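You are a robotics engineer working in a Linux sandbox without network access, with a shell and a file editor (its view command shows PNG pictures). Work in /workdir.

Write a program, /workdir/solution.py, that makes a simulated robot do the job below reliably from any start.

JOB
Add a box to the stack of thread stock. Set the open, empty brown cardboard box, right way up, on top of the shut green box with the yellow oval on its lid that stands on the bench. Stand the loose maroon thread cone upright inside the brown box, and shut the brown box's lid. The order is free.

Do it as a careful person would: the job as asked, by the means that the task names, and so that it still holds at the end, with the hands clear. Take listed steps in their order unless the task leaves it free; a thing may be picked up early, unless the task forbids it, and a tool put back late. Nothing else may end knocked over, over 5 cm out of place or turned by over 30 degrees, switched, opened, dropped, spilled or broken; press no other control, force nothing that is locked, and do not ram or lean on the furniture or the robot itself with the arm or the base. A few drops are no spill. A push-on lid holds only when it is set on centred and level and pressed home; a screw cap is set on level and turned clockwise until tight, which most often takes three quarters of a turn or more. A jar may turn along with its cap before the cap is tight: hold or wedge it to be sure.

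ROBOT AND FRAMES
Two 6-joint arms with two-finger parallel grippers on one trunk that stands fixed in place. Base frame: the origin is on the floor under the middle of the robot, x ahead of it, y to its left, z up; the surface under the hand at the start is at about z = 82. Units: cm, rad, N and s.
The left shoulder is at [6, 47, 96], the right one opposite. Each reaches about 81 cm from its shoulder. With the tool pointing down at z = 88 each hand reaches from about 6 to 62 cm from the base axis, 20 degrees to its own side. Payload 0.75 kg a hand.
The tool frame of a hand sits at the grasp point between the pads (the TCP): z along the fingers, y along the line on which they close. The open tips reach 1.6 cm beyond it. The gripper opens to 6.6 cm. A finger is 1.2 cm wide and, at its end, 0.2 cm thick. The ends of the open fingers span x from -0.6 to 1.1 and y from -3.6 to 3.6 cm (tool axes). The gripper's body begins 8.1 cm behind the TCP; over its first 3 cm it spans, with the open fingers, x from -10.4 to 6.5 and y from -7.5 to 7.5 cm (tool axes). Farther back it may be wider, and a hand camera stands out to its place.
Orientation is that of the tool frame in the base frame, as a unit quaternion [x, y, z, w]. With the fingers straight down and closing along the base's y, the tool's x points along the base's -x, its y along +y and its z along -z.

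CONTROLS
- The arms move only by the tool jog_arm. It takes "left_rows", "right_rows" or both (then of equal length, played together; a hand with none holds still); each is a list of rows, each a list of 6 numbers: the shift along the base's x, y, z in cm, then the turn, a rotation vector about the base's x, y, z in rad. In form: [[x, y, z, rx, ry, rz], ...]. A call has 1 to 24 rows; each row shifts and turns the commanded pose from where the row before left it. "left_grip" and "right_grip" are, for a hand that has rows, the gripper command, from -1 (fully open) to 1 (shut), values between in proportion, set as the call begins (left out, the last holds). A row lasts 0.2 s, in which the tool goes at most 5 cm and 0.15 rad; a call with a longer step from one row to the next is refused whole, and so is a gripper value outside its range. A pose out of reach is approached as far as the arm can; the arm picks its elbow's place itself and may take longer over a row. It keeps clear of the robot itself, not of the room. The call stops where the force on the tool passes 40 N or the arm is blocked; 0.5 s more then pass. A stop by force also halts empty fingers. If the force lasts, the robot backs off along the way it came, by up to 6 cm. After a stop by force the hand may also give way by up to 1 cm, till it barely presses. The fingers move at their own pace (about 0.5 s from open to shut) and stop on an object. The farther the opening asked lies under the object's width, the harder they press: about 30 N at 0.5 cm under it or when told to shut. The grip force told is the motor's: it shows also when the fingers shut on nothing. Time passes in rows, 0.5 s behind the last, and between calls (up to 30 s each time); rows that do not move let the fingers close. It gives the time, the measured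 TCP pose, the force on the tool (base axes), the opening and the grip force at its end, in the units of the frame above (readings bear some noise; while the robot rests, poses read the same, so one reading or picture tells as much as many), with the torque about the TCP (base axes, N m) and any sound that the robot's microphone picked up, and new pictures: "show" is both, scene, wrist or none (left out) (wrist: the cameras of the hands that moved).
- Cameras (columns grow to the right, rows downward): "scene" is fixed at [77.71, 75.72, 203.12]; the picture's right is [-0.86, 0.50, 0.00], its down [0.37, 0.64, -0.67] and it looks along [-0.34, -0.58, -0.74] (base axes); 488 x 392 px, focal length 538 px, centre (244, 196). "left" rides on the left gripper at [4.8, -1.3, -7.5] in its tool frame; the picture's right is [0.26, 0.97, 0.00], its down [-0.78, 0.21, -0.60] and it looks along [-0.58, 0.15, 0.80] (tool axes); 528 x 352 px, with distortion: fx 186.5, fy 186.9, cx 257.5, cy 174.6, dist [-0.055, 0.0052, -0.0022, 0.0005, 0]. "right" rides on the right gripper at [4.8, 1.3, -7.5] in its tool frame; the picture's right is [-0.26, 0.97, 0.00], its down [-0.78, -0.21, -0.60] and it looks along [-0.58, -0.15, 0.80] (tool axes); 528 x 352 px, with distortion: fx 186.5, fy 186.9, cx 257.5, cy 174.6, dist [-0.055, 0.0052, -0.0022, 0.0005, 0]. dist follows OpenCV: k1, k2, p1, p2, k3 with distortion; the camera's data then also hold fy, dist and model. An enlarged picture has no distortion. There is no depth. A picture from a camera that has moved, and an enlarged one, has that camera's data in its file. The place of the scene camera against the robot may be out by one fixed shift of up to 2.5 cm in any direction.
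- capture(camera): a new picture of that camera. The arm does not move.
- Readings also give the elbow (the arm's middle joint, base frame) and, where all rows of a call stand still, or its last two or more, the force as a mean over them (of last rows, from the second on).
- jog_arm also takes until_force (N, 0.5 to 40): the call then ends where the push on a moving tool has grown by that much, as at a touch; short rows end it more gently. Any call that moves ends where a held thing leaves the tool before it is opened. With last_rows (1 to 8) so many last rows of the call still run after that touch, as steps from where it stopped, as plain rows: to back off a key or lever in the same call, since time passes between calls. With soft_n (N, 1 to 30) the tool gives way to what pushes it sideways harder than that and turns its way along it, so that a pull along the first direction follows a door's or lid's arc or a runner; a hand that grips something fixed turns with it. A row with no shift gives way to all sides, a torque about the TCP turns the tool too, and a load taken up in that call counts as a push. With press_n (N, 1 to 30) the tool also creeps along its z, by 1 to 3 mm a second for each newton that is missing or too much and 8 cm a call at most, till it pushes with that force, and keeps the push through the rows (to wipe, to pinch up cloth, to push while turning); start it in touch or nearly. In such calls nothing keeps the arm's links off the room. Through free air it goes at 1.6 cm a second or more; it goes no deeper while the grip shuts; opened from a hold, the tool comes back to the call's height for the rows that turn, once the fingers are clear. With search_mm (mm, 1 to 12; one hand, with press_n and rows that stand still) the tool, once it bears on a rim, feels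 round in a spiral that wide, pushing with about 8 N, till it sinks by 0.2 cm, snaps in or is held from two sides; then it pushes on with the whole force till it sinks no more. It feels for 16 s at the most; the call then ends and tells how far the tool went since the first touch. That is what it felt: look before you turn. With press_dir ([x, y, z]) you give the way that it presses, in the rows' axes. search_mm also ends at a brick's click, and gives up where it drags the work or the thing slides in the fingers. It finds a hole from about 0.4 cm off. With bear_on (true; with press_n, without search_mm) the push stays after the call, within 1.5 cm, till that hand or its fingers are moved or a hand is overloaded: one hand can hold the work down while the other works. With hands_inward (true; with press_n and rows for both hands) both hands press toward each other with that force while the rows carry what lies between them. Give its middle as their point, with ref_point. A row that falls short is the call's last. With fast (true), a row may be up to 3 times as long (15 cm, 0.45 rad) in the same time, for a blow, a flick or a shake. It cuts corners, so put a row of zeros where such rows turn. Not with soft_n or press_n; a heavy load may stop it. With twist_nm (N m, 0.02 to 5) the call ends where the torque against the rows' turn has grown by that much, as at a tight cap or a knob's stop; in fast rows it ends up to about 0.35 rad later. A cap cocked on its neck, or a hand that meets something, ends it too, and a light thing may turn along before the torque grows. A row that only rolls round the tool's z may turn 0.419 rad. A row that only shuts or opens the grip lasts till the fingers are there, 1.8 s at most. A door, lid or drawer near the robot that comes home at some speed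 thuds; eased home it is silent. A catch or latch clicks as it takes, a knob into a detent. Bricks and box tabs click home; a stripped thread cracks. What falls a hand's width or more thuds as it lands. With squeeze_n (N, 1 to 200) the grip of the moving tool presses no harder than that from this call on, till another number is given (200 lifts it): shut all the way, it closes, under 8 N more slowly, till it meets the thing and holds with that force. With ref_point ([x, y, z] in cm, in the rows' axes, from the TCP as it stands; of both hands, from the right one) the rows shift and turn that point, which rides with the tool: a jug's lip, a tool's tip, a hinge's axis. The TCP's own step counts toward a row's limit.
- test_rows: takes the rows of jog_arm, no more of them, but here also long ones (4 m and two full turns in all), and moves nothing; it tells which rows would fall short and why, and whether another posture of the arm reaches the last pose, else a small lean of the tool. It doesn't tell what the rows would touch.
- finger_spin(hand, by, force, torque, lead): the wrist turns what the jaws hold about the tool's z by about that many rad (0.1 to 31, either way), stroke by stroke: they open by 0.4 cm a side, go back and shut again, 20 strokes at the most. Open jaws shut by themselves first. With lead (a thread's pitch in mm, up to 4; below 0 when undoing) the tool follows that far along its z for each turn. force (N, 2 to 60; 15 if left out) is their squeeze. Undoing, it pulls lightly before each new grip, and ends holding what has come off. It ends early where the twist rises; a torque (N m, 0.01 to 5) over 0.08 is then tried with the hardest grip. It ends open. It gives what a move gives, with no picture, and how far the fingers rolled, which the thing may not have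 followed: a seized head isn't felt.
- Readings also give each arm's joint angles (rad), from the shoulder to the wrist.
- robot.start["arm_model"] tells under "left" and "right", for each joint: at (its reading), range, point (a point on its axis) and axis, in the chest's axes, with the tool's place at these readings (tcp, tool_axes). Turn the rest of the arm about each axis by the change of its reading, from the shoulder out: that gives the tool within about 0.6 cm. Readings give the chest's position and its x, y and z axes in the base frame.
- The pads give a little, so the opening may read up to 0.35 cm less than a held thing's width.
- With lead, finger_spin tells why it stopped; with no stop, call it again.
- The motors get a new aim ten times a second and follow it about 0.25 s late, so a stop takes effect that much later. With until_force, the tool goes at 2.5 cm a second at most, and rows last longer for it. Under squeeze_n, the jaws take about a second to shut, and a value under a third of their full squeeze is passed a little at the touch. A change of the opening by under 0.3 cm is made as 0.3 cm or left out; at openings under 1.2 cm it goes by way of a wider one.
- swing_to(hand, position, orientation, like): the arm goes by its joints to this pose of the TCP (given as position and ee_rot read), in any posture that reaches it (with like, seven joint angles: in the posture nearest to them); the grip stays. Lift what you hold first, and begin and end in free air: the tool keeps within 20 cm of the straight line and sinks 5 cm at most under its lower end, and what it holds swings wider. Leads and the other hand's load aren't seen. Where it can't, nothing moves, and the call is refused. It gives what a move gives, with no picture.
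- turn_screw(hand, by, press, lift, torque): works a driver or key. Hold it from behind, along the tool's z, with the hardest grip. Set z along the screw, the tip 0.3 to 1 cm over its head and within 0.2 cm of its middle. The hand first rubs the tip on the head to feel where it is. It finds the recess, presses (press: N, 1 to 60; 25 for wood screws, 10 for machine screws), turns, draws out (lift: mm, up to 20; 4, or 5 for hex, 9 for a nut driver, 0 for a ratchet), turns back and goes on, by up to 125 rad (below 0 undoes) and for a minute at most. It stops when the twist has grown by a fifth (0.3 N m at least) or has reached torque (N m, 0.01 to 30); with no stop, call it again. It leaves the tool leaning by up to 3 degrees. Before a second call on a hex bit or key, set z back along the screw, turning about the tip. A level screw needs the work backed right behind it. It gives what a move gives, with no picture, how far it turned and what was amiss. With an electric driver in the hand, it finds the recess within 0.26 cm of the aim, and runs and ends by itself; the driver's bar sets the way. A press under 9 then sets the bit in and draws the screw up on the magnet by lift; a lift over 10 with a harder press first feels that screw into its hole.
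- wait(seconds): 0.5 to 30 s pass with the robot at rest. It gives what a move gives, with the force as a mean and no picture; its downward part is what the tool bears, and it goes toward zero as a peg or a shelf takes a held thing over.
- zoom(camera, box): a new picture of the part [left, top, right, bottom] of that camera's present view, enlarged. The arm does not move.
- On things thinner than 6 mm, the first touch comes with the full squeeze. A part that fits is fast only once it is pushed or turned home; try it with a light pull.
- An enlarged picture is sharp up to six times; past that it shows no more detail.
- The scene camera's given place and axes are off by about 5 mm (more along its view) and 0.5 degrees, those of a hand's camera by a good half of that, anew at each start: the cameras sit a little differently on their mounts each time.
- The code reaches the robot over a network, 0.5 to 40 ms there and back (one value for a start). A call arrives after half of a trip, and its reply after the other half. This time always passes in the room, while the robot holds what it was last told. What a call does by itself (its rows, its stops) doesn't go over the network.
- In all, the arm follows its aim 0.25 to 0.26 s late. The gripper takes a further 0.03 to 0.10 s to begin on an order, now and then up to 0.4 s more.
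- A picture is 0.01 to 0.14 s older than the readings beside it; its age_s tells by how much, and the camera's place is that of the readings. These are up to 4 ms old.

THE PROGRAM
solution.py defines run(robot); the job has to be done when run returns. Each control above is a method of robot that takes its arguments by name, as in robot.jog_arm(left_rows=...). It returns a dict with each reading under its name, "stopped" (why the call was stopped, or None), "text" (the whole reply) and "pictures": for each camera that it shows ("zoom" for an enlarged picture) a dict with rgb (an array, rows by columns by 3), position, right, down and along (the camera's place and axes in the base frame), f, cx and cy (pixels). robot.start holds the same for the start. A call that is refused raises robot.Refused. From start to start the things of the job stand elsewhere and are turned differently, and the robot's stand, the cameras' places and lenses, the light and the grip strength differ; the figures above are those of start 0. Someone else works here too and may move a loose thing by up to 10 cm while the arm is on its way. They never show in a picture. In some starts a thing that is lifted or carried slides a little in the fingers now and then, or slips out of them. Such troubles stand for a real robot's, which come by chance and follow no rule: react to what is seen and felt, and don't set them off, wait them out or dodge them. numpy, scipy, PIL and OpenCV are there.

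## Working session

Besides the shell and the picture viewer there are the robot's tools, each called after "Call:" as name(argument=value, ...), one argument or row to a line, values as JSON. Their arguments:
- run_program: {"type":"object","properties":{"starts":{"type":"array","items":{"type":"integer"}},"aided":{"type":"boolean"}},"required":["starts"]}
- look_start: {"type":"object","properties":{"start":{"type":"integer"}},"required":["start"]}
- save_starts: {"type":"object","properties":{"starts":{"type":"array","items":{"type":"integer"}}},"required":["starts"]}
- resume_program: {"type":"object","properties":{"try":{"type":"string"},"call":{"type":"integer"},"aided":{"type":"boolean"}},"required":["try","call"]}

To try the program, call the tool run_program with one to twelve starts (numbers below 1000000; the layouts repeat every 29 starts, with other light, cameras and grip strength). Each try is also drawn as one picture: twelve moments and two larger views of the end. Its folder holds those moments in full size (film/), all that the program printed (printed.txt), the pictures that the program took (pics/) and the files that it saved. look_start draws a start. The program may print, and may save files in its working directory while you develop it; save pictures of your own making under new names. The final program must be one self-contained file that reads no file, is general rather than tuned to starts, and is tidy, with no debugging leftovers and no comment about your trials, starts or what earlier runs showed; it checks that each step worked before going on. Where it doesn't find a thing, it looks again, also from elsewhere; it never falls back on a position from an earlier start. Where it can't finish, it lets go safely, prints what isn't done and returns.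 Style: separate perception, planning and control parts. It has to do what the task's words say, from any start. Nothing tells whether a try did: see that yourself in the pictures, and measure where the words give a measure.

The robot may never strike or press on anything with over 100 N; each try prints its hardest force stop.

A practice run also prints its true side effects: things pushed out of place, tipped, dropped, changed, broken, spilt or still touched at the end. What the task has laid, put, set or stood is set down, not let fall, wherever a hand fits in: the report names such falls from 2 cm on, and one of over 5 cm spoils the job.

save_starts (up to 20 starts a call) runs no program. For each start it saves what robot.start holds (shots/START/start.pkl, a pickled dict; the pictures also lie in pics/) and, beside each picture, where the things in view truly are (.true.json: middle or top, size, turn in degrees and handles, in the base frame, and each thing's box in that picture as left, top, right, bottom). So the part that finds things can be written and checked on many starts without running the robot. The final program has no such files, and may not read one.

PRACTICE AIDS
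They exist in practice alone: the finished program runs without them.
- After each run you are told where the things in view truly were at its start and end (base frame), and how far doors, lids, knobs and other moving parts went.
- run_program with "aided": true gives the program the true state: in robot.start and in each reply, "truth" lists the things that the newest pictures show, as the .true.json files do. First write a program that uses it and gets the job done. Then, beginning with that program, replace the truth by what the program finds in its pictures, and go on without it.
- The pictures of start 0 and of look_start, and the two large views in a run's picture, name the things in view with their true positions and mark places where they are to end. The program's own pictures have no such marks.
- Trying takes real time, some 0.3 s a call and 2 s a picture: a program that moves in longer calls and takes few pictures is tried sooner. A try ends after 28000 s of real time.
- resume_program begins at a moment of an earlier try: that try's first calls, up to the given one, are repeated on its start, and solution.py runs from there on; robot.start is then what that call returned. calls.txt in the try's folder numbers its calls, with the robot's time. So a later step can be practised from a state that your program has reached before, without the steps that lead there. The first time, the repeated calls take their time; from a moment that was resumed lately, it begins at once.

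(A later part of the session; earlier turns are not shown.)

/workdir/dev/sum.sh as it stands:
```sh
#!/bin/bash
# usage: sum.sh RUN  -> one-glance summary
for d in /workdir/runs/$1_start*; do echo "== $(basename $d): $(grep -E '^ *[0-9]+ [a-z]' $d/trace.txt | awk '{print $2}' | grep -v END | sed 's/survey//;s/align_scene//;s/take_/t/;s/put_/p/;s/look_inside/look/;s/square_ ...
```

Call:
run_program(
  starts=[71,72,73,74,75,76,77,78,79,80,81,82],
  aided=true,
)

```text
start 71: the program ran to its end; ended at 290 s after 254 calls; force stops 0; side effects: none; picture: runs/030_start71/film.png
truly, at the start (base frame, cm): old empty box middle [50.3, -23.0, 86.8], turned 138.0 degrees; top of the Tajuleem box of red thread top [45.0, 10.0, 93.8], turned -90.0 degrees; thread cone middle [41.1, 40.5, 86.4], turned 59.0 degrees; heap box top [50.3, -23.0, 82.3], turned 138.0 degrees; lid middle [56.4, -28.4, 98.0], turned to 110.0 degrees (shut 0.0, open 130.0); lid middle [45.0, 9.4, 93.6], turned to -0.0 degrees (shut 0.0, open 130.0); rubber stamp middle [56.0, 43.0, 85.9], turned -90.0 degrees; index card middle [55.5, 58.5, 82.1], turned -90.0 degrees; Tajuleem box of red thread middle [45.0, 10.0, 87.7], turned -90.0 degrees
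truly, at the end (base frame, cm): old empty box middle [45.1, 10.3, 98.6], turned -89.0 degrees; thread cone middle [43.9, 8.9, 98.5], turned -11.0 degrees; lid middle [45.1, 9.8, 103.6], turned to -0.0 degrees (shut 0.0, open 130.0); rubber stamp middle [56.0, 43.0, 85.9], turned -90.0 degrees
truly, parts that move: lid turns from 0 (shut) to 130 (open) degrees: 110 at the start, 110 to 110 on the way, 110 at the end; lid turns from 0 (shut) to 130 (open) degrees: -0 at the start, -0 to -0 on the way, -0 at the end; lid turns from 0 (shut) to 130 (open) degrees: 110 at the start, -0 to 115.5 on the way, -0 at the end; sample drawer slides from 0 (shut) to 320 (open) mm: 0 at the start, 0 to 0 on the way, 0 at the end; supplies drawer slides from 0 (shut) to 320 (open) mm: 0 at the start, 0 to 0 on the way, 0 at the end; stationery drawer slides from 0 (shut) to 320 (open) mm: 0 at the start, 0 to 0 on the way, 0 at the end; lid turns from 0 (shut) to 130 (open) degrees: 110.1 at the start, 110.1 to 110.1 on the way, 110.1 at the end; lid turns from 0 (shut) to 130 (open) degrees: 110.1 at the start, 110.1 to 110.1 on the way, 110.1 at the end
Done.

start 72: the program ran to its end; ended at 236 s after 198 calls; force stops 0; side effects: none; picture: runs/030_start72/film.png
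truly, at the start (base frame, cm): old empty box middle [48.8, -17.5, 86.8], turned -157.0 degrees; top of the Tajuleem box of red thread top [45.0, 5.0, 93.8], turned -90.0 degrees; thread cone middle [43.1, 36.3, 86.4], turned -16.0 degrees; heap box top [48.8, -17.5, 82.3], turned -157.0 degrees; lid middle [56.3, -14.3, 98.0], turned to 110.0 degrees (shut 0.0, open 130.0); lid middle [45.0, 4.4, 93.6], turned to -0.0 degrees (shut 0.0, open 130.0); Tajuleem box of red thread middle [45.0, 5.0, 87.7], turned -90.0 degrees
truly, at the end (base frame, cm): old empty box middle [45.8, 5.0, 98.6], turned -88.0 degrees; top of the Tajuleem box of red thread top [45.0, 5.1, 93.8], turned -90.0 degrees; thread cone middle [42.3, 3.4, 98.5], turned -71.0 degrees; heap box top [45.8, 5.0, 94.1], turned -88.0 degrees; lid middle [45.8, 4.5, 103.6], turned to -0.0 degrees (shut 0.0, open 130.0); rubber stamp middle [56.0, 38.0, 85.9], turned -90.0 degrees; index card middle [55.5, 53.5, 82.1], turned -90.0 degrees; stationery drawer middle [44.6, -43.0, 70.2], slid to 0.0 (shut 0.0, open 32.0)
truly, parts that move: lid turns from 0 (shut) to 130 (open) degrees: 110 at the start, 110 to 110 on the way, 110 at the end; lid turns from 0 (shut) to 130 (open) degrees: -0 at the start, -0 to -0 on the way, -0 at the end; lid turns from 0 (shut) to 130 (open) degrees: 110 at the start, -0 to 110.3 on the way, -0 at the end; stationery drawer slides from 0 (shut) to 320 (open) mm: 0 at the start, 0 to 0 on the way, 0 at the end; sample drawer slides from 0 (shut) to 320 (open) mm: 0 at the start, 0 to 0 on the way, 0 at the end; supplies drawer slides from 0 (shut) to 320 (open) mm: 0 at the start, 0 to 0 on the way, 0 at the end; lid turns from 0 (shut) to 130 (open) degrees: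 110 at the start, 110 to 110 on the way, 110 at the end; lid turns from 0 (shut) to 130 (open) degrees: 110 at the start, 110 to 110 on the way, 110 at the end
Done.

start 73: the program ran to its end; ended at 299 s after 262 calls; force stops 0; side effects: none; picture: runs/030_start73/film.png
truly, at the start (base frame, cm): old empty box middle [54.9, -22.8, 86.8], turned -116.0 degrees; top of the Tajuleem box of red thread top [50.0, 5.0, 93.8], turned -90.0 degrees; thread cone middle [43.1, 16.1, 86.4], turned -73.0 degrees; heap box top [54.9, -22.8, 82.3], turned -116.0 degrees; lid middle [58.4, -15.5, 98.0], turned to 110.0 degrees (shut 0.0, open 130.0); thread cone middle [40.0, 2.5, 87.7], turned -53.0 degrees; lid middle [50.0, 4.4, 93.6], turned to -0.0 degrees (shut 0.0, open 130.0); thread cone middle [40.0, 7.6, 87.7], turned -90.0 degrees
truly, at the end (base frame, cm): old empty box middle [50.9, 5.6, 98.6], turned -89.0 degrees; top of the Tajuleem box of red thread top [50.0, 5.0, 93.8], turned -90.0 degrees; thread cone middle [47.6, 4.6, 98.5], turned -88.0 degrees; heap box top [50.9, 5.6, 94.1], turned -89.0 degrees; lid middle [50.9, 5.0, 103.6], turned to -0.0 degrees (shut 0.0, open 130.0)
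truly, parts that move: lid turns from 0 (shut) to 130 (open) degrees: 110 at the start, 110 to 110 on the way, 110 at the end; lid turns from 0 (shut) to 130 (open) degrees: -0 at the start, -0 to -0 on the way, -0 at the end; lid turns from 0 (shut) to 130 (open) degrees: 110 at the start, -0 to 112.1 on the way, -0 at the end; sample drawer slides from 0 (shut) to 320 (open) mm: 0 at the start, 0 to 0 on the way, 0 at the end; stationery drawer slides from 0 (shut) to 320 (open) mm: 0 at the start, 0 to 0 on the way, 0 at the end; lid turns from 0 (shut) to 130 (open) degrees: 110 at the start, 110 to 110 on the way, 110 at the end; lid turns from 0 (shut) to 130 (open) degrees: 110 at the start, 110 to 110 on the way, 110 at the end; lid turns from 0 (shut) to 130 (open) degrees: 110 at the start, 110 to 110 on the way, 110 at the end
Setback: the left arm stopped: stopped in row 10 (left hand): the held thing left the tool; the commanded pose is now the measured one
Setback: the left arm stopped: stopped in row 7 (left hand): the held thing left the tool; the commanded pose is now the measured one
Done.

start 74: the program ran to its end; ended at 252 s after 200 calls; force stops 0; side effects: none; picture: runs/030_start74/film.png
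truly, at the start (base frame, cm): old empty box middle [50.1, -31.2, 86.8], turned 104.0 degrees; top of the Tajuleem box of red thread top [40.0, 0.0, 93.8], turned -90.0 degrees; thread cone middle [31.4, 24.3, 86.4], turned -136.0 degrees; heap box top [50.1, -31.2, 82.3], turned 104.0 degrees; lid middle [52.1, -39.1, 98.0], turned to 110.0 degrees (shut 0.0, open 130.0); thread cone middle [73.9, -46.6, 113.8], turned -90.0 degrees; thread cone middle [73.9, -51.4, 113.8], turned -53.0 degrees; index card middle [50.5, 48.5, 82.1], turned -90.0 degrees; rubber stamp middle [51.0, 33.0, 85.9], turned -90.0 degrees; thread cone middle [79.0, -51.4, 113.8], turned 21.0 degrees; nail brush middle [52.0, 64.0, 83.7], turned -90.0 degrees; fresh shade label middle [59.5, 48.5, 82.2], turned -90.0 degrees; label backing card middle [59.5, 48.5, 82.1], turned 180.0 degrees
truly, at the end (base frame, cm): old empty box middle [41.2, -0.1, 98.6], turned -90.0 degrees; top of the Tajuleem box of red thread top [40.1, 0.0, 93.8], turned -90.0 degrees; thread cone middle [39.2, -1.4, 98.5], turned -159.0 degrees; heap box top [41.2, -0.1, 94.1], turned -90.0 degrees; lid middle [41.2, -0.7, 103.6], turned to -0.0 degrees (shut 0.0, open 130.0); index card middle [50.5, 48.5, 82.1], turned -90.0 degrees; rubber stamp middle [51.0, 33.0, 85.9], turned -90.0 degrees; nail brush middle [52.0, 64.0, 83.7], turned -90.0 degrees; fresh shade label middle [59.5, 48.5, 82.2], turned -90.0 degrees; label backing card middle [59.5, 48.5, 82.1], turned 180.0 degrees; stationery drawer middle [39.6, -48.0, 70.2], slid to 0.0 (shut 0.0, open 32.0); shop scale tare button middle [64.7, 56.0, 88.4], slid to -0.0 (shut 0.0, open 0.2); thread cone middle [73.9, -46.6, 113.8], turned -90.0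 degrees; spent cardboard core middle [51.0, 75.0, 87.4], turned 180.0 degrees; thread cone middle [73.9, -51.4, 113.8], turned -53.0 degrees
truly, parts that move: lid turns from 0 (shut) to 130 (open) degrees: 110 at the start, -0 to 110.2 on the way, -0 at the end; shop scale tare button slides from 0 (shut) to 2 (open) mm: -0 at the start, -0 to -0 on the way, -0 at the end; supplies drawer slides from 0 (shut) to 320 (open) mm: 0 at the start, 0 to 0 on the way, 0 at the end; lid turns from 0 (shut) to 130 (open) degrees: 110 at the start, 110 to 110 on the way, 110 at the end; lid turns from 0 (shut) to 130 (open) degrees: -0 at the start, -0 to -0 on the way, -0 at the end; sample drawer slides from 0 (shut) to 320 (open) mm: 0 at the start, 0 to 0 on the way, 0 at the end; lid turns from 0 (shut) to 130 (open) degrees: 110 at the start, 110 to 110 on the way, 110 at the end; lid turns from 0 (shut) to 130 (open) degrees: 110 at the start, 110 to 110 on the way, 110 at the end
Done.

start 75: the program ran to its end; ended at 305 s after 251 calls; force stops 0; side effects: none; picture: runs/030_start75/film.png
truly, at the start (base frame, cm): old empty box middle [61.5, -18.4, 86.8], turned -173.0 degrees; top of the Tajuleem box of red thread top [45.0, 5.0, 93.8], turned -90.0 degrees; thread cone middle [35.4, 16.9, 86.4], turned 132.0 degrees; heap box top [61.5, -18.4, 82.3], turned -173.0 degrees; lid middle [69.6, -17.4, 98.0], turned to 110.0 degrees (shut 0.0, open 130.0); lid middle [45.0, 4.4, 93.6], turned to -0.0 degrees (shut 0.0, open 130.0); Tajuleem box of red thread middle [45.0, 5.0, 87.7], turned -90.0 degrees
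truly, at the end (base frame, cm): old empty box middle [46.3, 4.7, 98.6], turned -87.0 degrees; top of the Tajuleem box of red thread top [45.0, 5.0, 93.8], turned -90.0 degrees; thread cone middle [42.9, 3.8, 98.5], turned 127.0 degrees; heap box top [46.3, 4.7, 94.1], turned -87.0 degrees; lid middle [46.3, 4.2, 103.6], turned to -0.0 degrees (shut 0.0, open 130.0)
truly, parts that move: lid turns from 0 (shut) to 130 (open) degrees: 110 at the start, 110 to 110 on the way, 110 at the end; lid turns from 0 (shut) to 130 (open) degrees: -0 at the start, -0 to -0 on the way, -0 at the end; lid turns from 0 (shut) to 130 (open) degrees: 110 at the start, -0 to 114.6 on the way, -0 at the end; stationery drawer slides from 0 (shut) to 320 (open) mm: 0 at the start, 0 to 0 on the way, 0 at the end; sample drawer slides from 0 (shut) to 320 (open) mm: 0 at the start, 0 to 0 on the way, 0 at the end; lid turns from 0 (shut) to 130 (open) degrees: 110 at the start, 110 to 110 on the way, 110 at the end; lid turns from 0 (shut) to 130 (open) degrees: 110 at the start, 110 to 110 on the way, 110 at the end; lid turns from 0 (shut) to 130 (open) degrees: 110.2 at the start, 110.2 to 110.2 on the way, 110.2 at the end
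Done.

start 76: the program ran to its end; ended at 248 s after 207 calls; force stops 0; side effects: none; picture: runs/030_start76/film.png
truly, at the start (base frame, cm): old empty box middle [55.4, -20.6, 86.8], turned -139.0 degrees; top of the Tajuleem box of red thread top [40.0, 5.0, 93.8], turned -90.0 degrees; thread cone middle [49.8, 21.1, 86.4], turned 52.0 degrees; heap box top [55.4, -20.6, 82.3], turned -139.0 degrees; lid middle [61.5, -15.2, 98.0], turned to 110.0 degrees (shut 0.0, open 130.0); lid middle [40.0, 4.4, 93.6], turned to -0.0 degrees (shut 0.0, open 130.0); Tajuleem box of red thread middle [40.0, 5.0, 87.7], turned -90.0 degrees; sample drawer middle [39.6, 6.0, 70.2], slid to 0.0 (shut 0.0, open 32.0)
truly, at the end (base frame, cm): old empty box middle [40.6, 5.4, 98.6], turned -89.0 degrees; thread cone middle [37.3, 4.0, 98.5], turned -4.0 degrees; lid middle [40.7, 4.9, 103.6], turned to -0.0 degrees (shut 0.0, open 130.0); rubber stamp middle [51.0, 38.0, 85.9], turned -90.0 degrees; index card middle [50.5, 53.5, 82.1], turned -90.0 degrees; nail brush middle [52.0, 69.0, 83.7], turned -90.0 degrees; fresh shade label middle [59.5, 53.5, 82.2], turned -90.0 degrees; label backing card middle [59.5, 53.5, 82.1], turned -180.0 degrees; thread cone middle [59.0, 27.0, 87.4], turned 20.0 degrees; stationery drawer middle [39.6, -43.0, 70.2], slid to 0.0 (shut 0.0, open 32.0); thread cone middle [74.0, -46.4, 113.8], turned -53.0 degrees; thread cone middle [74.0, -41.6, 113.8], turned -90.0 degrees
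truly, parts that move: lid turns from 0 (shut) to 130 (open) degrees: 110 at the start, 110 to 110 on the way, 110 at the end; lid turns from 0 (shut) to 130 (open) degrees: -0 at the start, -0 to -0 on the way, -0 at the end; sample drawer slides from 0 (shut) to 320 (open) mm: 0 at the start, 0 to 0 on the way, 0 at the end; supplies drawer slides from 0 (shut) to 320 (open) mm: 0 at the start, 0 to 0 on the way, 0 at the end; shop scale tare button slides from 0 (shut) to 2 (open) mm: -0 at the start, -0 to -0 on the way, -0 at the end; lid turns from 0 (shut) to 130 (open) degrees: 110 at the start, -0 to 111.6 on the way, -0 at the end; stationery drawer slides from 0 (shut) to 320 (open) mm: 0 at the start, 0 to 0 on the way, 0 at the end; lid turns from 0 (shut) to 130 (open) degrees: 110 at the start, 110 to 110 on the way, 110 at the end
Done.

start 77: the program ran to its end; ended at 244 s after 207 calls; force stops 0; side effects: none; picture: runs/030_start77/film.png
truly, at the start (base frame, cm): old empty box middle [52.9, -27.0, 86.8], turned 169.0 degrees; top of the Tajuleem box of red thread top [40.0, 0.0, 93.8], turned -90.0 degrees; thread cone middle [27.2, 15.7, 86.4], turned -161.0 degrees; lid middle [60.9, -28.6, 98.0], turned to 110.0 degrees (shut 0.0, open 130.0); lid middle [40.0, -0.6, 93.6], turned to -0.0 degrees (shut 0.0, open 130.0); Tajuleem box of red thread middle [40.0, 0.0, 87.7], turned -90.0 degrees; index card middle [50.5, 48.5, 82.1], turned -90.0 degrees; rubber stamp middle [51.0, 33.0, 85.9], turned -90.0 degrees; nail brush middle [52.0, 64.0, 83.7], turned -90.0 degrees
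truly, at the end (base frame, cm): old empty box middle [40.2, 0.4, 98.6], turned -88.0 degrees; top of the Tajuleem box of red thread top [40.0, 0.1, 93.8], turned -90.0 degrees; thread cone middle [38.4, -1.0, 98.5], turned -166.0 degrees; heap box top [40.2, 0.4, 94.1], turned -88.0 degrees; lid middle [40.2, -0.1, 103.6], turned to -0.0 degrees (shut 0.0, open 130.0); index card middle [50.5, 48.5, 82.1], turned -90.0 degrees; rubber stamp middle [51.0, 33.0, 85.9], turned -90.0 degrees; fresh shade label middle [59.5, 48.5, 82.2], turned -90.0 degrees; label backing card middle [59.5, 48.5, 82.1], turned 180.0 degrees; shop scale tare button middle [64.7, 56.0, 88.4], slid to -0.0 (shut 0.0, open 0.2); stationery drawer middle [39.6, -48.0, 70.2], slid to 0.0 (shut 0.0, open 32.0)
truly, parts that move: lid turns from 0 (shut) to 130 (open) degrees: 110 at the start, 110 to 110 on the way, 110 at the end; lid turns from 0 (shut) to 130 (open) degrees: -0 at the start, -0 to -0 on the way, -0 at the end; shop scale tare button slides from 0 (shut) to 2 (open) mm: -0 at the start, -0 to -0 on the way, -0 at the end; supplies drawer slides from 0 (shut) to 320 (open) mm: 0 at the start, 0 to 0 on the way, 0 at the end; lid turns from 0 (shut) to 130 (open) degrees: 110 at the start, -0 to 110.3 on the way, -0 at the end; stationery drawer slides from 0 (shut) to 320 (open) mm: 0 at the start, 0 to 0 on the way, 0 at the end; sample drawer slides from 0 (shut) to 320 (open) mm: 0 at the start, 0 to 0 on the way, 0 at the end; lid turns from 0 (shut) to 130 (open) degrees: 110 at the start, 110 to 110 on the way, 110 at the end
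Done.

start 78: the program ran to its end; ended at 262 s after 210 calls; force stops 0; side effects: none; picture: runs/030_start78/film.png
truly, at the start (base frame, cm): old empty box middle [55.5, -26.5, 86.8], turned 174.0 degrees; top of the Tajuleem box of red thread top [40.0, 0.0, 93.8], turned -90.0 degrees; thread cone middle [39.2, 30.7, 86.4], turned 19.0 degrees; heap box top [55.5, -26.5, 82.3], turned 174.0 degrees; lid middle [63.6, -27.4, 98.0], turned to 110.0 degrees (shut 0.0, open 130.0); lid middle [40.0, -0.6, 93.6], turned to -0.0 degrees (shut 0.0, open 130.0); Tajuleem box of red thread middle [40.0, 0.0, 87.7], turned -90.0 degrees; thread cone middle [59.0, 22.0, 87.4], turned 20.0 degrees
truly, at the end (base frame, cm): old empty box middle [41.0, 0.0, 98.6], turned -92.0 degrees; top of the Tajuleem box of red thread top [40.0, 0.1, 93.8], turned -90.0 degrees; thread cone middle [37.7, -0.8, 98.5], turned -28.0 degrees; heap box top [41.0, 0.0, 94.1], turned -92.0 degrees; lid middle [41.0, -0.5, 103.6], turned to -0.0 degrees (shut 0.0, open 130.0); rubber stamp middle [51.0, 33.0, 85.9], turned -90.0 degrees; stationery drawer middle [39.6, -48.0, 70.2], slid to 0.0 (shut 0.0, open 32.0); thread cone middle [74.0, -51.4, 113.8], turned -53.0 degrees
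truly, parts that move: lid turns from 0 (shut) to 130 (open) degrees: 110 at the start, 110 to 110 on the way, 110 at the end; lid turns from 0 (shut) to 130 (open) degrees: -0 at the start, -0 to -0 on the way, -0 at the end; shop scale tare button slides from 0 (shut) to 2 (open) mm: -0 at the start, -0 to -0 on the way, -0 at the end; supplies drawer slides from 0 (shut) to 320 (open) mm: 0 at the start, 0 to 0 on the way, 0 at the end; lid turns from 0 (shut) to 130 (open) degrees: 110 at the start, -0 to 110.3 on the way, -0 at the end; stationery drawer slides from 0 (shut) to 320 (open) mm: 0 at the start, 0 to 0 on the way, 0 at the end; sample drawer slides from 0 (shut) to 320 (open) mm: 0 at the start, 0 to 0 on the way, 0 at the end; lid turns from 0 (shut) to 130 (open) degrees: 110 at the start, 110 to 110 on the way, 110 at the end
Done.

start 79: the program ran to its end; ended at 290 s after 254 calls; force stops 0; side effects: none; picture: runs/030_start79/film.png
truly, at the start (base frame, cm): old empty box middle [53.7, -29.9, 86.8], turned 125.0 degrees; top of the Tajuleem box of red thread top [50.0, 5.0, 93.8], turned -90.0 degrees; thread cone middle [53.8, 36.5, 86.4], turned 163.0 degrees; lid middle [58.4, -36.5, 98.0], turned to 110.0 degrees (shut 0.0, open 130.0); thread cone middle [40.0, 7.7, 87.7], turned -90.0 degrees; lid middle [50.0, 4.4, 93.6], turned to -0.0 degrees (shut 0.0, open 130.0); Tajuleem box of red thread middle [50.0, 5.0, 87.7], turned -90.0 degrees
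truly, at the end (base frame, cm): old empty box middle [48.9, 5.1, 98.6], turned -94.0 degrees; thread cone middle [45.9, 4.2, 98.5], turned 112.0 degrees; lid middle [48.9, 4.5, 103.6], turned to -0.0 degrees (shut 0.0, open 130.0); rubber stamp middle [61.0, 38.0, 85.9], turned -90.0 degrees
truly, parts that move: lid turns from 0 (shut) to 130 (open) degrees: 110 at the start, 110 to 110 on the way, 110 at the end; lid turns from 0 (shut) to 130 (open) degrees: -0 at the start, -0 to -0 on the way, -0 at the end; lid turns from 0 (shut) to 130 (open) degrees: 110 at the start, -0 to 112.1 on the way, -0 at the end; sample drawer slides from 0 (shut) to 320 (open) mm: 0 at the start, 0 to 0 on the way, 0 at the end; supplies drawer slides from 0 (shut) to 320 (open) mm: 0 at the start, 0 to 0 on the way, 0 at the end; shop scale tare button slides from 0 (shut) to 2 (open) mm: -0 at the start, -0 to -0 on the way, -0 at the end; lid turns from 0 (shut) to 130 (open) degrees: 110.7 at the start, 110.7 to 110.7 on the way, 110.7 at the end; lid turns from 0 (shut) to 130 (open) degrees: 110.7 at the start, 110.7 to 110.7 on the way, 110.7 at the end
Done.

start 80: the program ran to its end; ended at 278 s after 235 calls; force stops 0; side effects: none; picture: runs/030_start80/film.png
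truly, at the start (base frame, cm): old empty box middle [51.2, -23.2, 86.8], turned -105.0 degrees; top of the Tajuleem box of red thread top [40.0, 0.0, 93.8], turned -90.0 degrees; thread cone middle [44.5, 13.2, 86.4], turned 162.0 degrees; heap box top [51.2, -23.2, 82.3], turned -105.0 degrees; lid middle [53.3, -15.4, 98.0], turned to 110.0 degrees (shut 0.0, open 130.0); index card middle [50.5, 48.5, 82.1], turned -90.0 degrees; rubber stamp middle [51.0, 33.0, 85.9], turned -90.0 degrees; lid middle [40.0, -0.6, 93.6], turned to -0.0 degrees (shut 0.0, open 130.0); nail brush middle [52.0, 64.0, 83.7], turned -90.0 degrees; shop scale tare button middle [64.7, 56.0, 88.4], slid to -0.0 (shut 0.0, open 0.2); fresh shade label middle [59.5, 48.5, 82.2], turned -90.0 degrees; label backing card middle [59.5, 48.5, 82.1], turned 180.0 degrees; spent cardboard core middle [51.0, 75.0, 87.4], turned 180.0 degrees; Tajuleem box of red thread middle [40.0, 0.0, 87.7], turned -90.0 degrees; ink pad middle [66.0, 36.0, 82.8], turned -90.0 degrees; thread cone middle [59.0, 22.0, 87.4], turned 20.0 degrees
truly, at the end (base frame, cm): old empty box middle [41.7, 0.7, 98.6], turned -90.0 degrees; top of the Tajuleem box of red thread top [40.0, 0.0, 93.8], turned -90.0 degrees; thread cone middle [38.6, -0.4, 98.5], turned 154.0 degrees; heap box top [41.7, 0.7, 94.1], turned -90.0 degrees; lid middle [41.7, 0.1, 103.6], turned to -0.0 degrees (shut 0.0, open 130.0); index card middle [50.5, 48.5, 82.1], turned -90.0 degrees; rubber stamp middle [51.0, 33.0, 85.9], turned -90.0 degrees; nail brush middle [52.0, 64.0, 83.7], turned -90.0 degrees; fresh shade label middle [59.5, 48.5, 82.2], turned -90.0 degrees; label backing card middle [59.5, 48.5, 82.1], turned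 180.0 degrees; stationery drawer middle [39.6, -48.0, 70.2], slid to 0.0 (shut 0.0, open 32.0); spent cardboard core middle [51.0, 75.0, 87.4], turned 180.0 degrees; thread cone middle [73.9, -46.6, 113.8], turned -90.0 degrees; thread cone middle [73.9, -51.4, 113.8], turned -53.0 degrees
truly, parts that move: lid turns from 0 (shut) to 130 (open) degrees: 110 at the start, 110 to 110 on the way, 110 at the end; lid turns from 0 (shut) to 130 (open) degrees: -0 at the start, -0 to -0 on the way, -0 at the end; shop scale tare button slides from 0 (shut) to 2 (open) mm: -0 at the start, -0 to -0 on the way, -0 at the end; lid turns from 0 (shut) to 130 (open) degrees: 110 at the start, -0 to 110.2 on the way, -0 at the end; stationery drawer slides from 0 (shut) to 320 (open) mm: 0 at the start, 0 to 0 on the way, 0 at the end; lid turns from 0 (shut) to 130 (open) degrees: 110 at the start, 110 to 110 on the way, 110 at the end; lid turns from 0 (shut) to 130 (open) degrees: 110 at the start, 110 to 110 on the way, 110 at the end; lid turns from 0 (shut) to 130 (open) degrees: 110 at the start, 110 to 110 on the way, 110 at the end
Setback: the left arm stopped: stopped in row 5 (left hand): the held thing left the tool; the commanded pose is now the measured one
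Done.

start 81: the program ran to its end; ended at 295 s after 254 calls; force stops 0; side effects: none; picture: runs/030_start81/film.png
truly, at the start (base frame, cm): old empty box middle [55.9, -29.6, 86.8], turned 127.0 degrees; top of the Tajuleem box of red thread top [50.0, 0.0, 93.8], turned -90.0 degrees; thread cone middle [56.4, 20.2, 86.4], turned 10.0 degrees; heap box top [55.9, -29.6, 82.3], turned 127.0 degrees; lid middle [60.8, -36.2, 98.0], turned to 110.0 degrees (shut 0.0, open 130.0); index card middle [60.5, 48.5, 82.1], turned -90.0 degrees; rubber stamp middle [61.0, 33.0, 85.9], turned -90.0 degrees; nail brush middle [62.0, 64.0, 83.7], turned -90.0 degrees; lid middle [50.0, -0.6, 93.6], turned to -0.0 degrees (shut 0.0, open 130.0); fresh shade label middle [69.5, 48.5, 82.2], turned -90.0 degrees; label backing card middle [69.5, 48.5, 82.1], turned 180.0 degrees; shop scale tare button middle [74.7, 56.0, 88.4], slid to -0.0 (shut 0.0, open 0.2); supplies drawer middle [49.7, 50.0, 70.2], slid to 0.0 (shut 0.0, open 32.0)
truly, at the end (base frame, cm): old empty box middle [51.3, 0.3, 98.6], turned -95.0 degrees; top of the Tajuleem box of red thread top [50.1, 0.0, 93.8], turned -90.0 degrees; thread cone middle [49.1, -1.6, 98.5], turned -17.0 degrees; heap box top [51.3, 0.3, 94.1], turned -95.0 degrees; lid middle [51.2, -0.2, 103.6], turned to -0.0 degrees (shut 0.0, open 130.0)
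truly, parts that move: lid turns from 0 (shut) to 130 (open) degrees: 110 at the start, 110 to 110 on the way, 110 at the end; lid turns from 0 (shut) to 130 (open) degrees: -0 at the start, -0 to -0 on the way, -0 at the end; shop scale tare button slides from 0 (shut) to 2 (open) mm: -0 at the start, -0 to -0 on the way, -0 at the end; supplies drawer slides from 0 (shut) to 320 (open) mm: 0 at the start, 0 to 0 on the way, 0 at the end; lid turns from 0 (shut) to 130 (open) degrees: 110 at the start, -0 to 113.4 on the way, -0 at the end; sample drawer slides from 0 (shut) to 320 (open) mm: 0 at the start, 0 to 0 on the way, 0 at the end; stationery drawer slides from 0 (shut) to 320 (open) mm: 0 at the start, 0 to 0 on the way, 0 at the end; lid turns from 0 (shut) to 130 (open) degrees: 112 at the start, 112 to 112 on the way, 112 at the end
Done.

start 82: the program ran to its end; ended at 233 s after 200 calls; force stops 0; side effects: none; picture: runs/030_start82/film.png
truly, at the start (base frame, cm): old empty box middle [62.7, -22.1, 86.8], turned -107.0 degrees; top of the Tajuleem box of red thread top [50.0, 10.0, 93.8], turned -90.0 degrees; thread cone middle [41.3, 34.1, 86.4], turned 21.0 degrees; lid middle [65.1, -14.3, 98.0], turned to 110.0 degrees (shut 0.0, open 130.0); rubber stamp middle [61.0, 43.0, 85.9], turned -90.0 degrees; index card middle [60.5, 58.5, 82.1], turned -90.0 degrees; thread cone middle [69.0, 32.0, 87.4], turned 20.0 degrees; lid middle [50.0, 9.4, 93.6], turned to -0.0 degrees (shut 0.0, open 130.0); fresh shade label middle [69.5, 58.5, 82.2], turned -90.0 degrees; label backing card middle [69.5, 58.5, 82.1], turned -180.0 degrees
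truly, at the end (base frame, cm): old empty box middle [49.6, 10.7, 98.6], turned -92.0 degrees; thread cone middle [46.4, 10.1, 98.5], turned -29.0 degrees; lid middle [49.6, 10.2, 103.6], turned to -0.0 degrees (shut 0.0, open 130.0); rubber stamp middle [61.0, 43.0, 85.9], turned -90.0 degrees; index card middle [60.5, 58.5, 82.1], turned -90.0 degrees
truly, parts that move: lid turns from 0 (shut) to 130 (open) degrees: 110 at the start, 110 to 110 on the way, 110 at the end; lid turns from 0 (shut) to 130 (open) degrees: -0 at the start, -0 to -0 on the way, -0 at the end; lid turns from 0 (shut) to 130 (open) degrees: 110 at the start, -0 to 110 on the way, -0 at the end; sample drawer slides from 0 (shut) to 320 (open) mm: 0 at the start, 0 to 0 on the way, 0 at the end; supplies drawer slides from 0 (shut) to 320 (open) mm: 0 at the start, 0 to 0 on the way, 0 at the end; stationery drawer slides from 0 (shut) to 320 (open) mm: 0 at the start, 0 to 0 on the way, 0 at the end; lid turns from 0 (shut) to 130 (open) degrees: 110 at the start, 110 to 110 on the way, 110 at the end; lid turns from 0 (shut) to 130 (open) degrees: 110 at the start, 110 to 110 on the way, 110 at the end
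Done.
```

```bash
cd /workdir; bash dev/sum.sh 030; python dev/marg.py 030; python dev/sd.py put_box 030 | cut -c1-150; python dev/sd.py put_cone 030 | cut -c1-150
```

```text
== 030_start71:   tcone tbox pbox tbox pbox pcone look lid sq 
254 END B/G[-0.3  0.1 -0. ] y1 t0 C/B[ 1.4 -1.2 -0.1] t0 L-0 maxtilt 0 cpu 27
== 030_start72:   tcone tbox pbox pcone look lid sq 
198 END B/G[ 0.1  0.8 -0. ] y2 t0 C/B[ 1.5 -3.6 -0.1] t0 L-0 maxtilt 0 cpu 25
== 030_start73:   tcone recover tcone recover tcone tbox pbox pcone look lid sq 
 58   SOUND ['heard: thud']
262 END B/G[-0.6  0.9 -0. ] y1 t0 C/B[ 0.9 -3.3 -0.1] t0 L-0 maxtilt 0 cpu 21
== 030_start74:   tcone tbox pbox pcone look lid sq 
169   SOUND ['heard: thud']
200 END B/G[ 0.1  1.1 -0. ] y0 t0 C/B[ 1.3 -2.  -0.1] t0 L-0 maxtilt 0 cpu 21
== 030_start75:   tcone tbox pbox tbox pbox pcone look lid sq 
251 END B/G[ 0.3  1.3 -0. ] y3 t0 C/B[ 0.7 -3.4 -0.1] t0 L-0 maxtilt 0 cpu 29
== 030_start76:   tcone tbox pbox pcone look lid sq 
207 END B/G[-0.3  0.5 -0. ] y1 t0 C/B[ 1.3 -3.3 -0.1] t0 L-0 maxtilt 0 cpu 26
== 030_start77:   tcone tbox pbox pcone look lid sq 
173   SOUND ['heard: thud']
207 END B/G[-0.3  0.2 -0. ] y2 t0 C/B[ 1.3 -1.8 -0.1] t0 L-0 maxtilt 0 cpu 21
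== 030_start78:   tcone tbox pbox pcone look lid sq 
177   SOUND ['heard: thud']
210 END B/G[ 0.1  1.  -0. ] y-2 t0 C/B[ 0.9 -3.3 -0.1] t0 L-0 maxtilt 0 cpu 26
== 030_start79:   tcone tbox pbox tbox pbox pcone look lid sq 
254 END B/G[-0.1 -1.1 -0. ] y-4 t0 C/B[ 1.1 -2.9 -0.1] t0 L-0 maxtilt 0 cpu 28
== 030_start80:   tcone recover tcone tbox pbox pcone look lid sq 
201   SOUND ['heard: thud']
235 END B/G[-0.7  1.7 -0. ] y0 t0 C/B[ 1.1 -3.1 -0.1] t0 L-0 maxtilt 0 cpu 29
== 030_start81:   tcone tbox pbox tbox pbox pcone look lid sq 
254 END B/G[-0.3  1.2 -0. ] y-5 t0 C/B[ 2.1 -2.  -0.1] t0 L-0 maxtilt 0 cpu 28
== 030_start82:   tcone tbox pbox pcone look lid sq 
173   SOUND ['heard: thud']
200 END B/G[-0.7 -0.5 -0. ] y-2 t0 C/B[ 0.7 -3.2 -0.1] t0 L-0 maxtilt 0 cpu 19
030_start71 f30Bw0.38/87@put_cone f31Bw0.30/74R@put_cone f35Bw0.38/147@look_inside
030_start72 
030_start73 f32Bw0.38/105@put_cone W3.54
030_start74 F34@61
030_start75 W3.65
030_start76 f35Bw0.37/101@put_cone f36Bw0.33/86@put_cone
030_start77 
030_start78 W3.64 F33@130
030_start79 W3.60
030_start80 W3.63
030_start81 tilt7@take_box boxrel t5 tilt7@put_box
030_start82 tilt9@put_box F36@121
0:71 -0.2 L6 | 2.0/5   1.6/6   0.8/5   0.2/2   0.0/9   0.0/16  0.0/22  t0
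0:71  0.2 L47 | 0.5/6   0.5/-5  0.5/6   0.2/7   0.2/1   0.2/8   0.1/13  t0
0:72  0.9 L38 | 1.7/5   1.2/5   0.8/5   0.7/5   0.3/6   0.3/8   0.2/11  t1
0:73  0.5 L51 | 1.8/6   1.4/6   1.1/-2  0.7/3   0.2/1   0.1/6   0.1/10  t1
0:74  0.2 L12 | 1.6/7   1.1/8   0.8/8   0.5/6   0.1/8   -0.0/11  -0.0/13  t0
0:75  0.6 L21 | 1.5/-1  0.9/2   0.7/5   0.4/6   0.1/5   0.0/12  0.0/24  t0
0:75 -0.5 L37 | 2.5/7   2.3/6   1.8/6   1.4/7   0.9/7   0.8/5   0.8/12  t4
0:76  0.0 L35 | 1.8/6   1.3/4   0.8/4   0.4/5   0.2/6   0.2/8   0.1/10  t1
0:77 -0.4 L27 | 2.1/6   1.5/6   1.0/6   0.5/6   0.3/10  0.2/15  0.2/16  t2
0:78  0.9 L34 | 1.5/6   1.1/4   0.8/-0  0.7/3   0.5/3   0.4/8   0.3/13  t2
0:79 -0.6 L5 | 1.8/5   1.4/7   1.1/9   0.8/10  0.4/11  0.3/20  0.1/26  t1
0:79 -0.7 L52 | 2.0/7   1.6/7   1.1/7   0.5/6   0.1/7   0.1/10  0.2/12  t1
0:80  0.8 L32 | 1.4/6   1.1/6   0.9/6   0.4/7   0.1/6   -0.0/11  -0.0/18  t0
0:81 -0.3 L10 | 2.1/5   1.6/5   1.2/7   0.9/9   0.6/13  0.5/23  0.4/30  t3
0:81 -0.2 L36 | 0.9/5   0.6/4   0.5/4   0.1/8   0.3/10  0.4/15  0.5/17  t4
0:82  0.1 L61 | 1.1/3   0.7/4   0.4/4   0.3/4   0.1/4   0.1/-0  -0.0/9   t0
0:71 -0.7 L11 | 3.3/-12 3.1/7   2.4/8   0.8/6   0.1/6   0.0/9   0.0/12  t0
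0:72 -0.3 L18 | 3.7/4   2.9/7   2.5/8   1.3/6   0.2/5   0.0/11  0.0/14  t0
0:73 -0.5 L18 | 3.9/7   2.9/-1  1.9/8   0.9/7   0.0/9   0.0/10  0.0/14  t0
0:74  0.1 L18 | 3.3/8   2.6/5   1.9/7   0.2/6   0.0/12  0.0/14  0.0/16  t0
0:75 -0.1 L18 | 4.1/4   2.8/-11 2.4/7   1.4/7   0.0/8   0.0/9   0.0/11  t0
0:76 -0.7 L11 | 3.3/-10 3.0/8   1.8/9   0.3/7   0.0/6   0.0/8   0.0/10  t0
0:77 -0.4 L16 | 2.9/-11 2.8/8   2.1/8   0.9/6   0.0/9   0.0/10  0.0/12  t0
0:78 -0.4 L18 | 3.5/2   2.9/7   2.0/8   0.9/7   0.0/10  0.0/12  0.0/14  t0
0:79 -0.2 L16 | 3.0/-5  2.8/6   2.0/6   0.8/6   0.0/9   0.0/10  0.0/14  t0
0:80 -0.4 L19 | 3.2/-10 2.9/6   1.6/6   0.5/5   0.0/8   0.0/8   0.0/10  t0
0:81 -0.2 L28 | 3.0/-7  2.8/7   2.4/7   1.1/6   0.1/6   0.0/9   0.0/12  t0
0:82 -0.4 L12 | 3.0/7   2.6/5   1.5/7   0.8/7   0.0/12  0.0/15  0.0/16  t0
```

```bash
cd /workdir; awk '/take_box/{exit} {print}' runs/030_start73/trace.txt | grep -v "fit\|grip right\|grip left -1" | cut -c1-165 | tail -n +4; awk '$1>=26 && $1<=34 || $1>=52 && $1<=60' runs/030_start73/jogs.txt | cut -c1-190 | sed 's/stopped in.*one//'; for s in 74:169 77:173 78:177 80:201 82:173; do n=${s#*:}; echo $s; awk -v n=$n '$1>=n-4 && $1<=n+2' runs/030_start${s%:*}/jogs.txt | cut -c1-190 | sed 's/B\/G.*t0 L/L/'; done
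```

```text
  8   loading ((0.0, -6.5), 15)
  8 take_cone B/G[ 27.8   4.9 -11.8] y-26 t0 C/B[-29.8 -27.7  -0.4] t0 L110 maxtilt 0
 26   grip left 1.00 -> 3.78
 28   creep drift 2.4 [ 0.5 -0.1  2.3]
 28   check_cone tip [-0.  -0.1  4.7] W3.78 lean 16
 29   STOPPED stopped in row 10 (left hand): the held thing left the tool; the commanded pose is now the measured one
 29 recover B/G[ 27.8   4.9 -11.8] y-26 t0 C/B[-34.  -28.9  -0.4] t0 L110 maxtilt 0
 35 take_cone B/G[ 27.8   4.9 -11.8] y-26 t0 C/B[-34.  -28.9  -0.4] t0 L110 maxtilt 0
 55   grip left 1.00 -> 3.81 | B/G[ 27.8   4.9 -11.8] y-26 t0 C/B[-34.  -28.9  -0.4] t0 L110 => B/G[ 27.8   4.9 -11.8] y-26 t0 C/B[-33.7 -28.9  -0.4] t0 L110
 57   creep drift 1.8 [ 0.2 -0.1  1.8]
 57   check_cone tip [ 0.1 -0.2  4.6] W3.81 lean 16
 58   STOPPED stopped in row 7 (left hand): the held thing left the tool; the commanded pose is now the measured one
 58   SOUND ['heard: thud']
 58 recover B/G[ 27.8   4.9 -11.8] y-26 t0 C/B[-33.4 -28.9  -0.4] t0 L110 maxtilt 0
 64 take_cone B/G[ 27.8   4.9 -11.8] y-26 t0 C/B[-33.4 -28.9  -0.4] t0 L110 maxtilt 0
 82   grip left 1.00 -> 3.76 | B/G[ 27.8   4.9 -11.8] y-26 t0 C/B[-33.4 -28.9  -0.4] t0 L110 => B/G[ 27.8   4.9 -11.8] y-26 t0 C/B[-33.3 -28.8  -0.4] t0 L110
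 84   creep drift 2.2 [ 0.5 -0.1  2.1]
 84   check_cone tip [-0.2 -0.1  4.8] W3.76 lean 15
 86   check_cone tip [-0.2 -0.1  5.1] W3.71 lean 15
 88   refresh lid 110 off [28.2  5.   0. ] yaw -25
26 30s left 1 [43.1 15.9 87.9] [0.4 0.3 7.5] 3.78 s45.4/45.1  B/G[ 27.8   4.9 -11.8] y-26 t0 C/B[-29.8 -27.7  -0.4] t0 L110
27 31s left 2 [42.8 16.1 87.9] [-5.8  4.7 -6.8] 3.78 s45.8/45.2  B/G[ 27.8   4.9 -11.8] y-26 t0 C/B[-29.9 -28.1  -0.4] t1 L110
28 32s left 2 [43.  15.9 89.6] [ -0.3  -0.4 -11. ] 3.78 s46.6/46.2  B/G[ 27.8   4.9 -11.8] y-26 t0 C/B[-29.8 -27.9   1.3] t2 L110
29 35s left 21 [45.2 22.5 95.6] [-4.9  1.5 -2.4] 0.77 s45.2/44.4  B/G[ 27.8   4.9 -11.8
30 36s left 1 [45.2 22.5 95.6] [-4.6  2.3 -1.9] 6.59 s44.4/44.4  B/G[ 27.8   4.9 -11.8] y-26 t0 C/B[-34.  -28.9  -0.4] t0 L110
31 37s left 3 [45.1 22.5 96.7] [-4.5  2.1 -8.1] 6.59 s45.3/45.2  B/G[ 27.8   4.9 -11.8] y-26 t0 C/B[-34.  -28.9  -0.4] t0 L110
32 38s left 3 [45.3 22.5 98.8] [-0.1 -0.3 -9.8] 6.59 s46.3/46.2  B/G[ 27.8   4.9 -11.8] y-26 t0 C/B[-34.  -28.9  -0.4] t0 L110
33 40s left 3 [ 45.3  22.5 101.5] [ 2.4 -1.7 -7.2] 6.59 s47.4/47.5  B/G[ 27.8   4.9 -11.8] y-26 t0 C/B[-34.  -28.9  -0.4] t0 L110
34 43s left 12 [ 30.4  46.9 113.3] [ 2.  -0.8 -7.9] 6.59 s44.1/44.4  B/G[ 27.8   4.9 -11.8] y-26 t0 C/B[-34.  -28.9  -0.4] t0 L110
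53 58s left 1 [43.7 20.2 87.8] [-4.6  3.8  3.1] 6.59 s41.9/41.8  B/G[ 27.8   4.9 -11.8] y-26 t0 C/B[-34.  -28.9  -0.4] t0 L110
55 61s left 1 [43.7 20.1 87.8] [-3.8  2.9  3. ] 3.81 s41.9/41.8  B/G[ 27.8   4.9 -11.8] y-26 t0 C/B[-33.7 -28.9  -0.4] t0 L110
56 62s left 2 [43.4 20.3 88.1] [-4.2  1.8 -7.8] 3.81 s42.4/42.2  B/G[ 27.8   4.9 -11.8] y-26 t0 C/B[-33.9 -29.3  -0.2] t2 L110
57 62s left 2 [43.8 20.3 90.1] [  0.2   1.1 -10.1] 3.81 s43.0/42.8  B/G[ 27.8   4.9 -11.8] y-26 t0 C/B[-34.  -29.    1.9] t1 L110
58 65s left 7 [ 44.3  20.  101. ] [-6.1  3.  -4.5] 0.67 s47.5/47.6  B/G[ 27.8   4.9 -11.
59 66s left 1 [ 44.3  19.9 101. ] [-5.5  3.1 -4.8] 6.59 s47.6/47.6  B/G[ 27.8   4.9 -11.8] y-26 t0 C/B[-33.4 -28.9  -0.4] t0 L110
60 68s left 3 [ 44.3  19.9 102.4] [-7.2  3.7 -6.8] 6.59 s48.7/48.5  B/G[ 27.8   4.9 -11.8] y-26 t0 C/B[-33.4 -28.9  -0.4] t0 L110
74:169
165 201s left 7 [ 35.1  -2.3 106.8] [-0.7 -0.8  5.9] 0.0 s53.7/53.6  L14
166 203s left 7 [ 35.1  -2.3 106.2] [ 0.  -1.6  6.6] 0.0 s53.4/53.3  L10
167 205s left 7 [ 35.2  -2.3 105.7] [ 5.7 -7.3  8.6] 0.0 s53.1/53.1  L7
168 207s left 7 [ 35.1  -2.2 104.9] [ 6.  -8.7  7.6] 0.0 s52.8/52.7  L1
169 209s left 7 [ 35.1  -2.3 104.7] [ 11.  -13.3  12.9] 0.0 s52.5/52.3  L-0
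170 211s left 7 [ 35.2  -2.3 104.7] [  9.3 -11.7  15. ] 0.0 s52.2/52.1  L-0
171 212s left 4 [ 35.2  -2.  106.1] [-12.9  14.5  -7.1] 0.0 s53.4/53.1  L-0
77:173
169 190s left 1 [ 34.6  -1.9 107.1] [ 4.7 -5.1  6.6] 0.0 s54.3/54.2  L13
170 192s left 7 [ 34.4  -2.  106.9] [-2.7  3.3  2.5] 0.0 s54.1/54.1  L11
171 194s left 7 [ 34.5  -2.  106.5] [ 2.7 -3.5  6.9] 0.0 s53.9/53.9  L9
172 196s left 7 [ 34.5  -2.  105.4] [  9.  -11.2   8.9] 0.0 s53.5/53.4  L2
173 198s left 7 [ 34.6  -2.  105. ] [ 10.3 -14.1  12. ] 0.0 s53.2/53.2  L-0
174 200s left 7 [ 34.6  -2.  105. ] [ 11.1 -14.7  13.4] 0.0 s52.9/53.0  L-0
175 202s left 7 [ 34.6  -1.9 105. ] [ 10.3 -14.4  15.9] 0.0 s52.7/52.7  L-0
78:177
173 209s left 1 [ 34.9  -2.5 107.4] [ 3.2 -4.3  8.3] 0.0 s54.1/54.4  L15
174 211s left 7 [ 34.9  -2.5 106.8] [ 3.7 -2.7  7.2] 0.0 s53.8/54.2  L12
175 213s left 7 [ 34.8  -2.5 106. ] [  7.6 -10.6   9.5] 0.0 s53.5/53.8  L7
176 215s left 7 [ 34.8  -2.5 105.3] [ 10.3 -12.2   7.8] 0.0 s53.2/53.5  L2
177 217s left 7 [ 34.8  -2.5 105. ] [ 10.7 -15.   13.9] 0.0 s52.9/53.3  L-0
178 219s left 7 [ 34.8  -2.4 105. ] [ 12.5 -16.9  14.2] 0.0 s52.6/53.0  L-0
179 221s left 7 [ 34.8  -2.4 105. ] [ 11.5 -15.   16.2] 0.0 s52.4/52.8  L-0
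80:201
197 226s left 2 [ 35.1  -0.8 108.5] [0.6 1.9 4.1] 0.0 s52.8/53.0  L22
198 226s left 2 [ 35.3  -1.  107.4] [ 2.4 -2.   6.2] 0.0 s52.4/52.7  L14
199 228s left 7 [ 35.2  -1.1 106.7] [ 4.3 -3.4  8.4] 0.0 s52.0/52.3  L9
200 230s left 7 [ 35.2  -1.1 106.1] [ 5.5 -5.9  9.2] 0.0 s51.8/52.0  L5
201 232s left 7 [ 35.1  -1.1 105.5] [ 8.  -8.   9.7] 0.0 s51.5/51.7  L-0
202 234s left 7 [ 35.1  -1.1 105.4] [ 9.8 -9.9 13.2] 0.0 s51.2/51.5  L-0
203 236s left 7 [ 35.1  -1.1 105.4] [ 9.7 -9.4 15.7] 0.0 s51.0/51.4  L-0
82:173
169 187s left 7 [ 47.8   9.9 106.5] [ 6.2 -2.6  6.4] 0.0 s55.0/54.7  L-0
170 189s left 7 [ 47.7   9.8 106.1] [ 7.9 -3.4  8.4] 0.0 s54.7/54.5  L-0
171 191s left 7 [ 47.7   9.8 105.5] [ 2.5 -2.4  3.1] 0.0 s54.5/54.2  L-0
172 193s left 7 [ 47.7   9.8 105.2] [ 2.1 -3.7  5.1] 0.0 s54.2/54.0  L-0
173 195s left 7 [ 47.7   9.8 105. ] [ 6.4 -4.3  9.1] 0.0 s54.0/53.9  L-0
174 197s left 7 [ 47.8   9.8 104.9] [ 8.9 -5.1 14.7] 0.0 s53.8/53.8  L-0
175 199s left 7 [ 47.8   9.8 104.9] [12.9 -7.1 19. ] 0.0 s53.6/53.6  L-0
```

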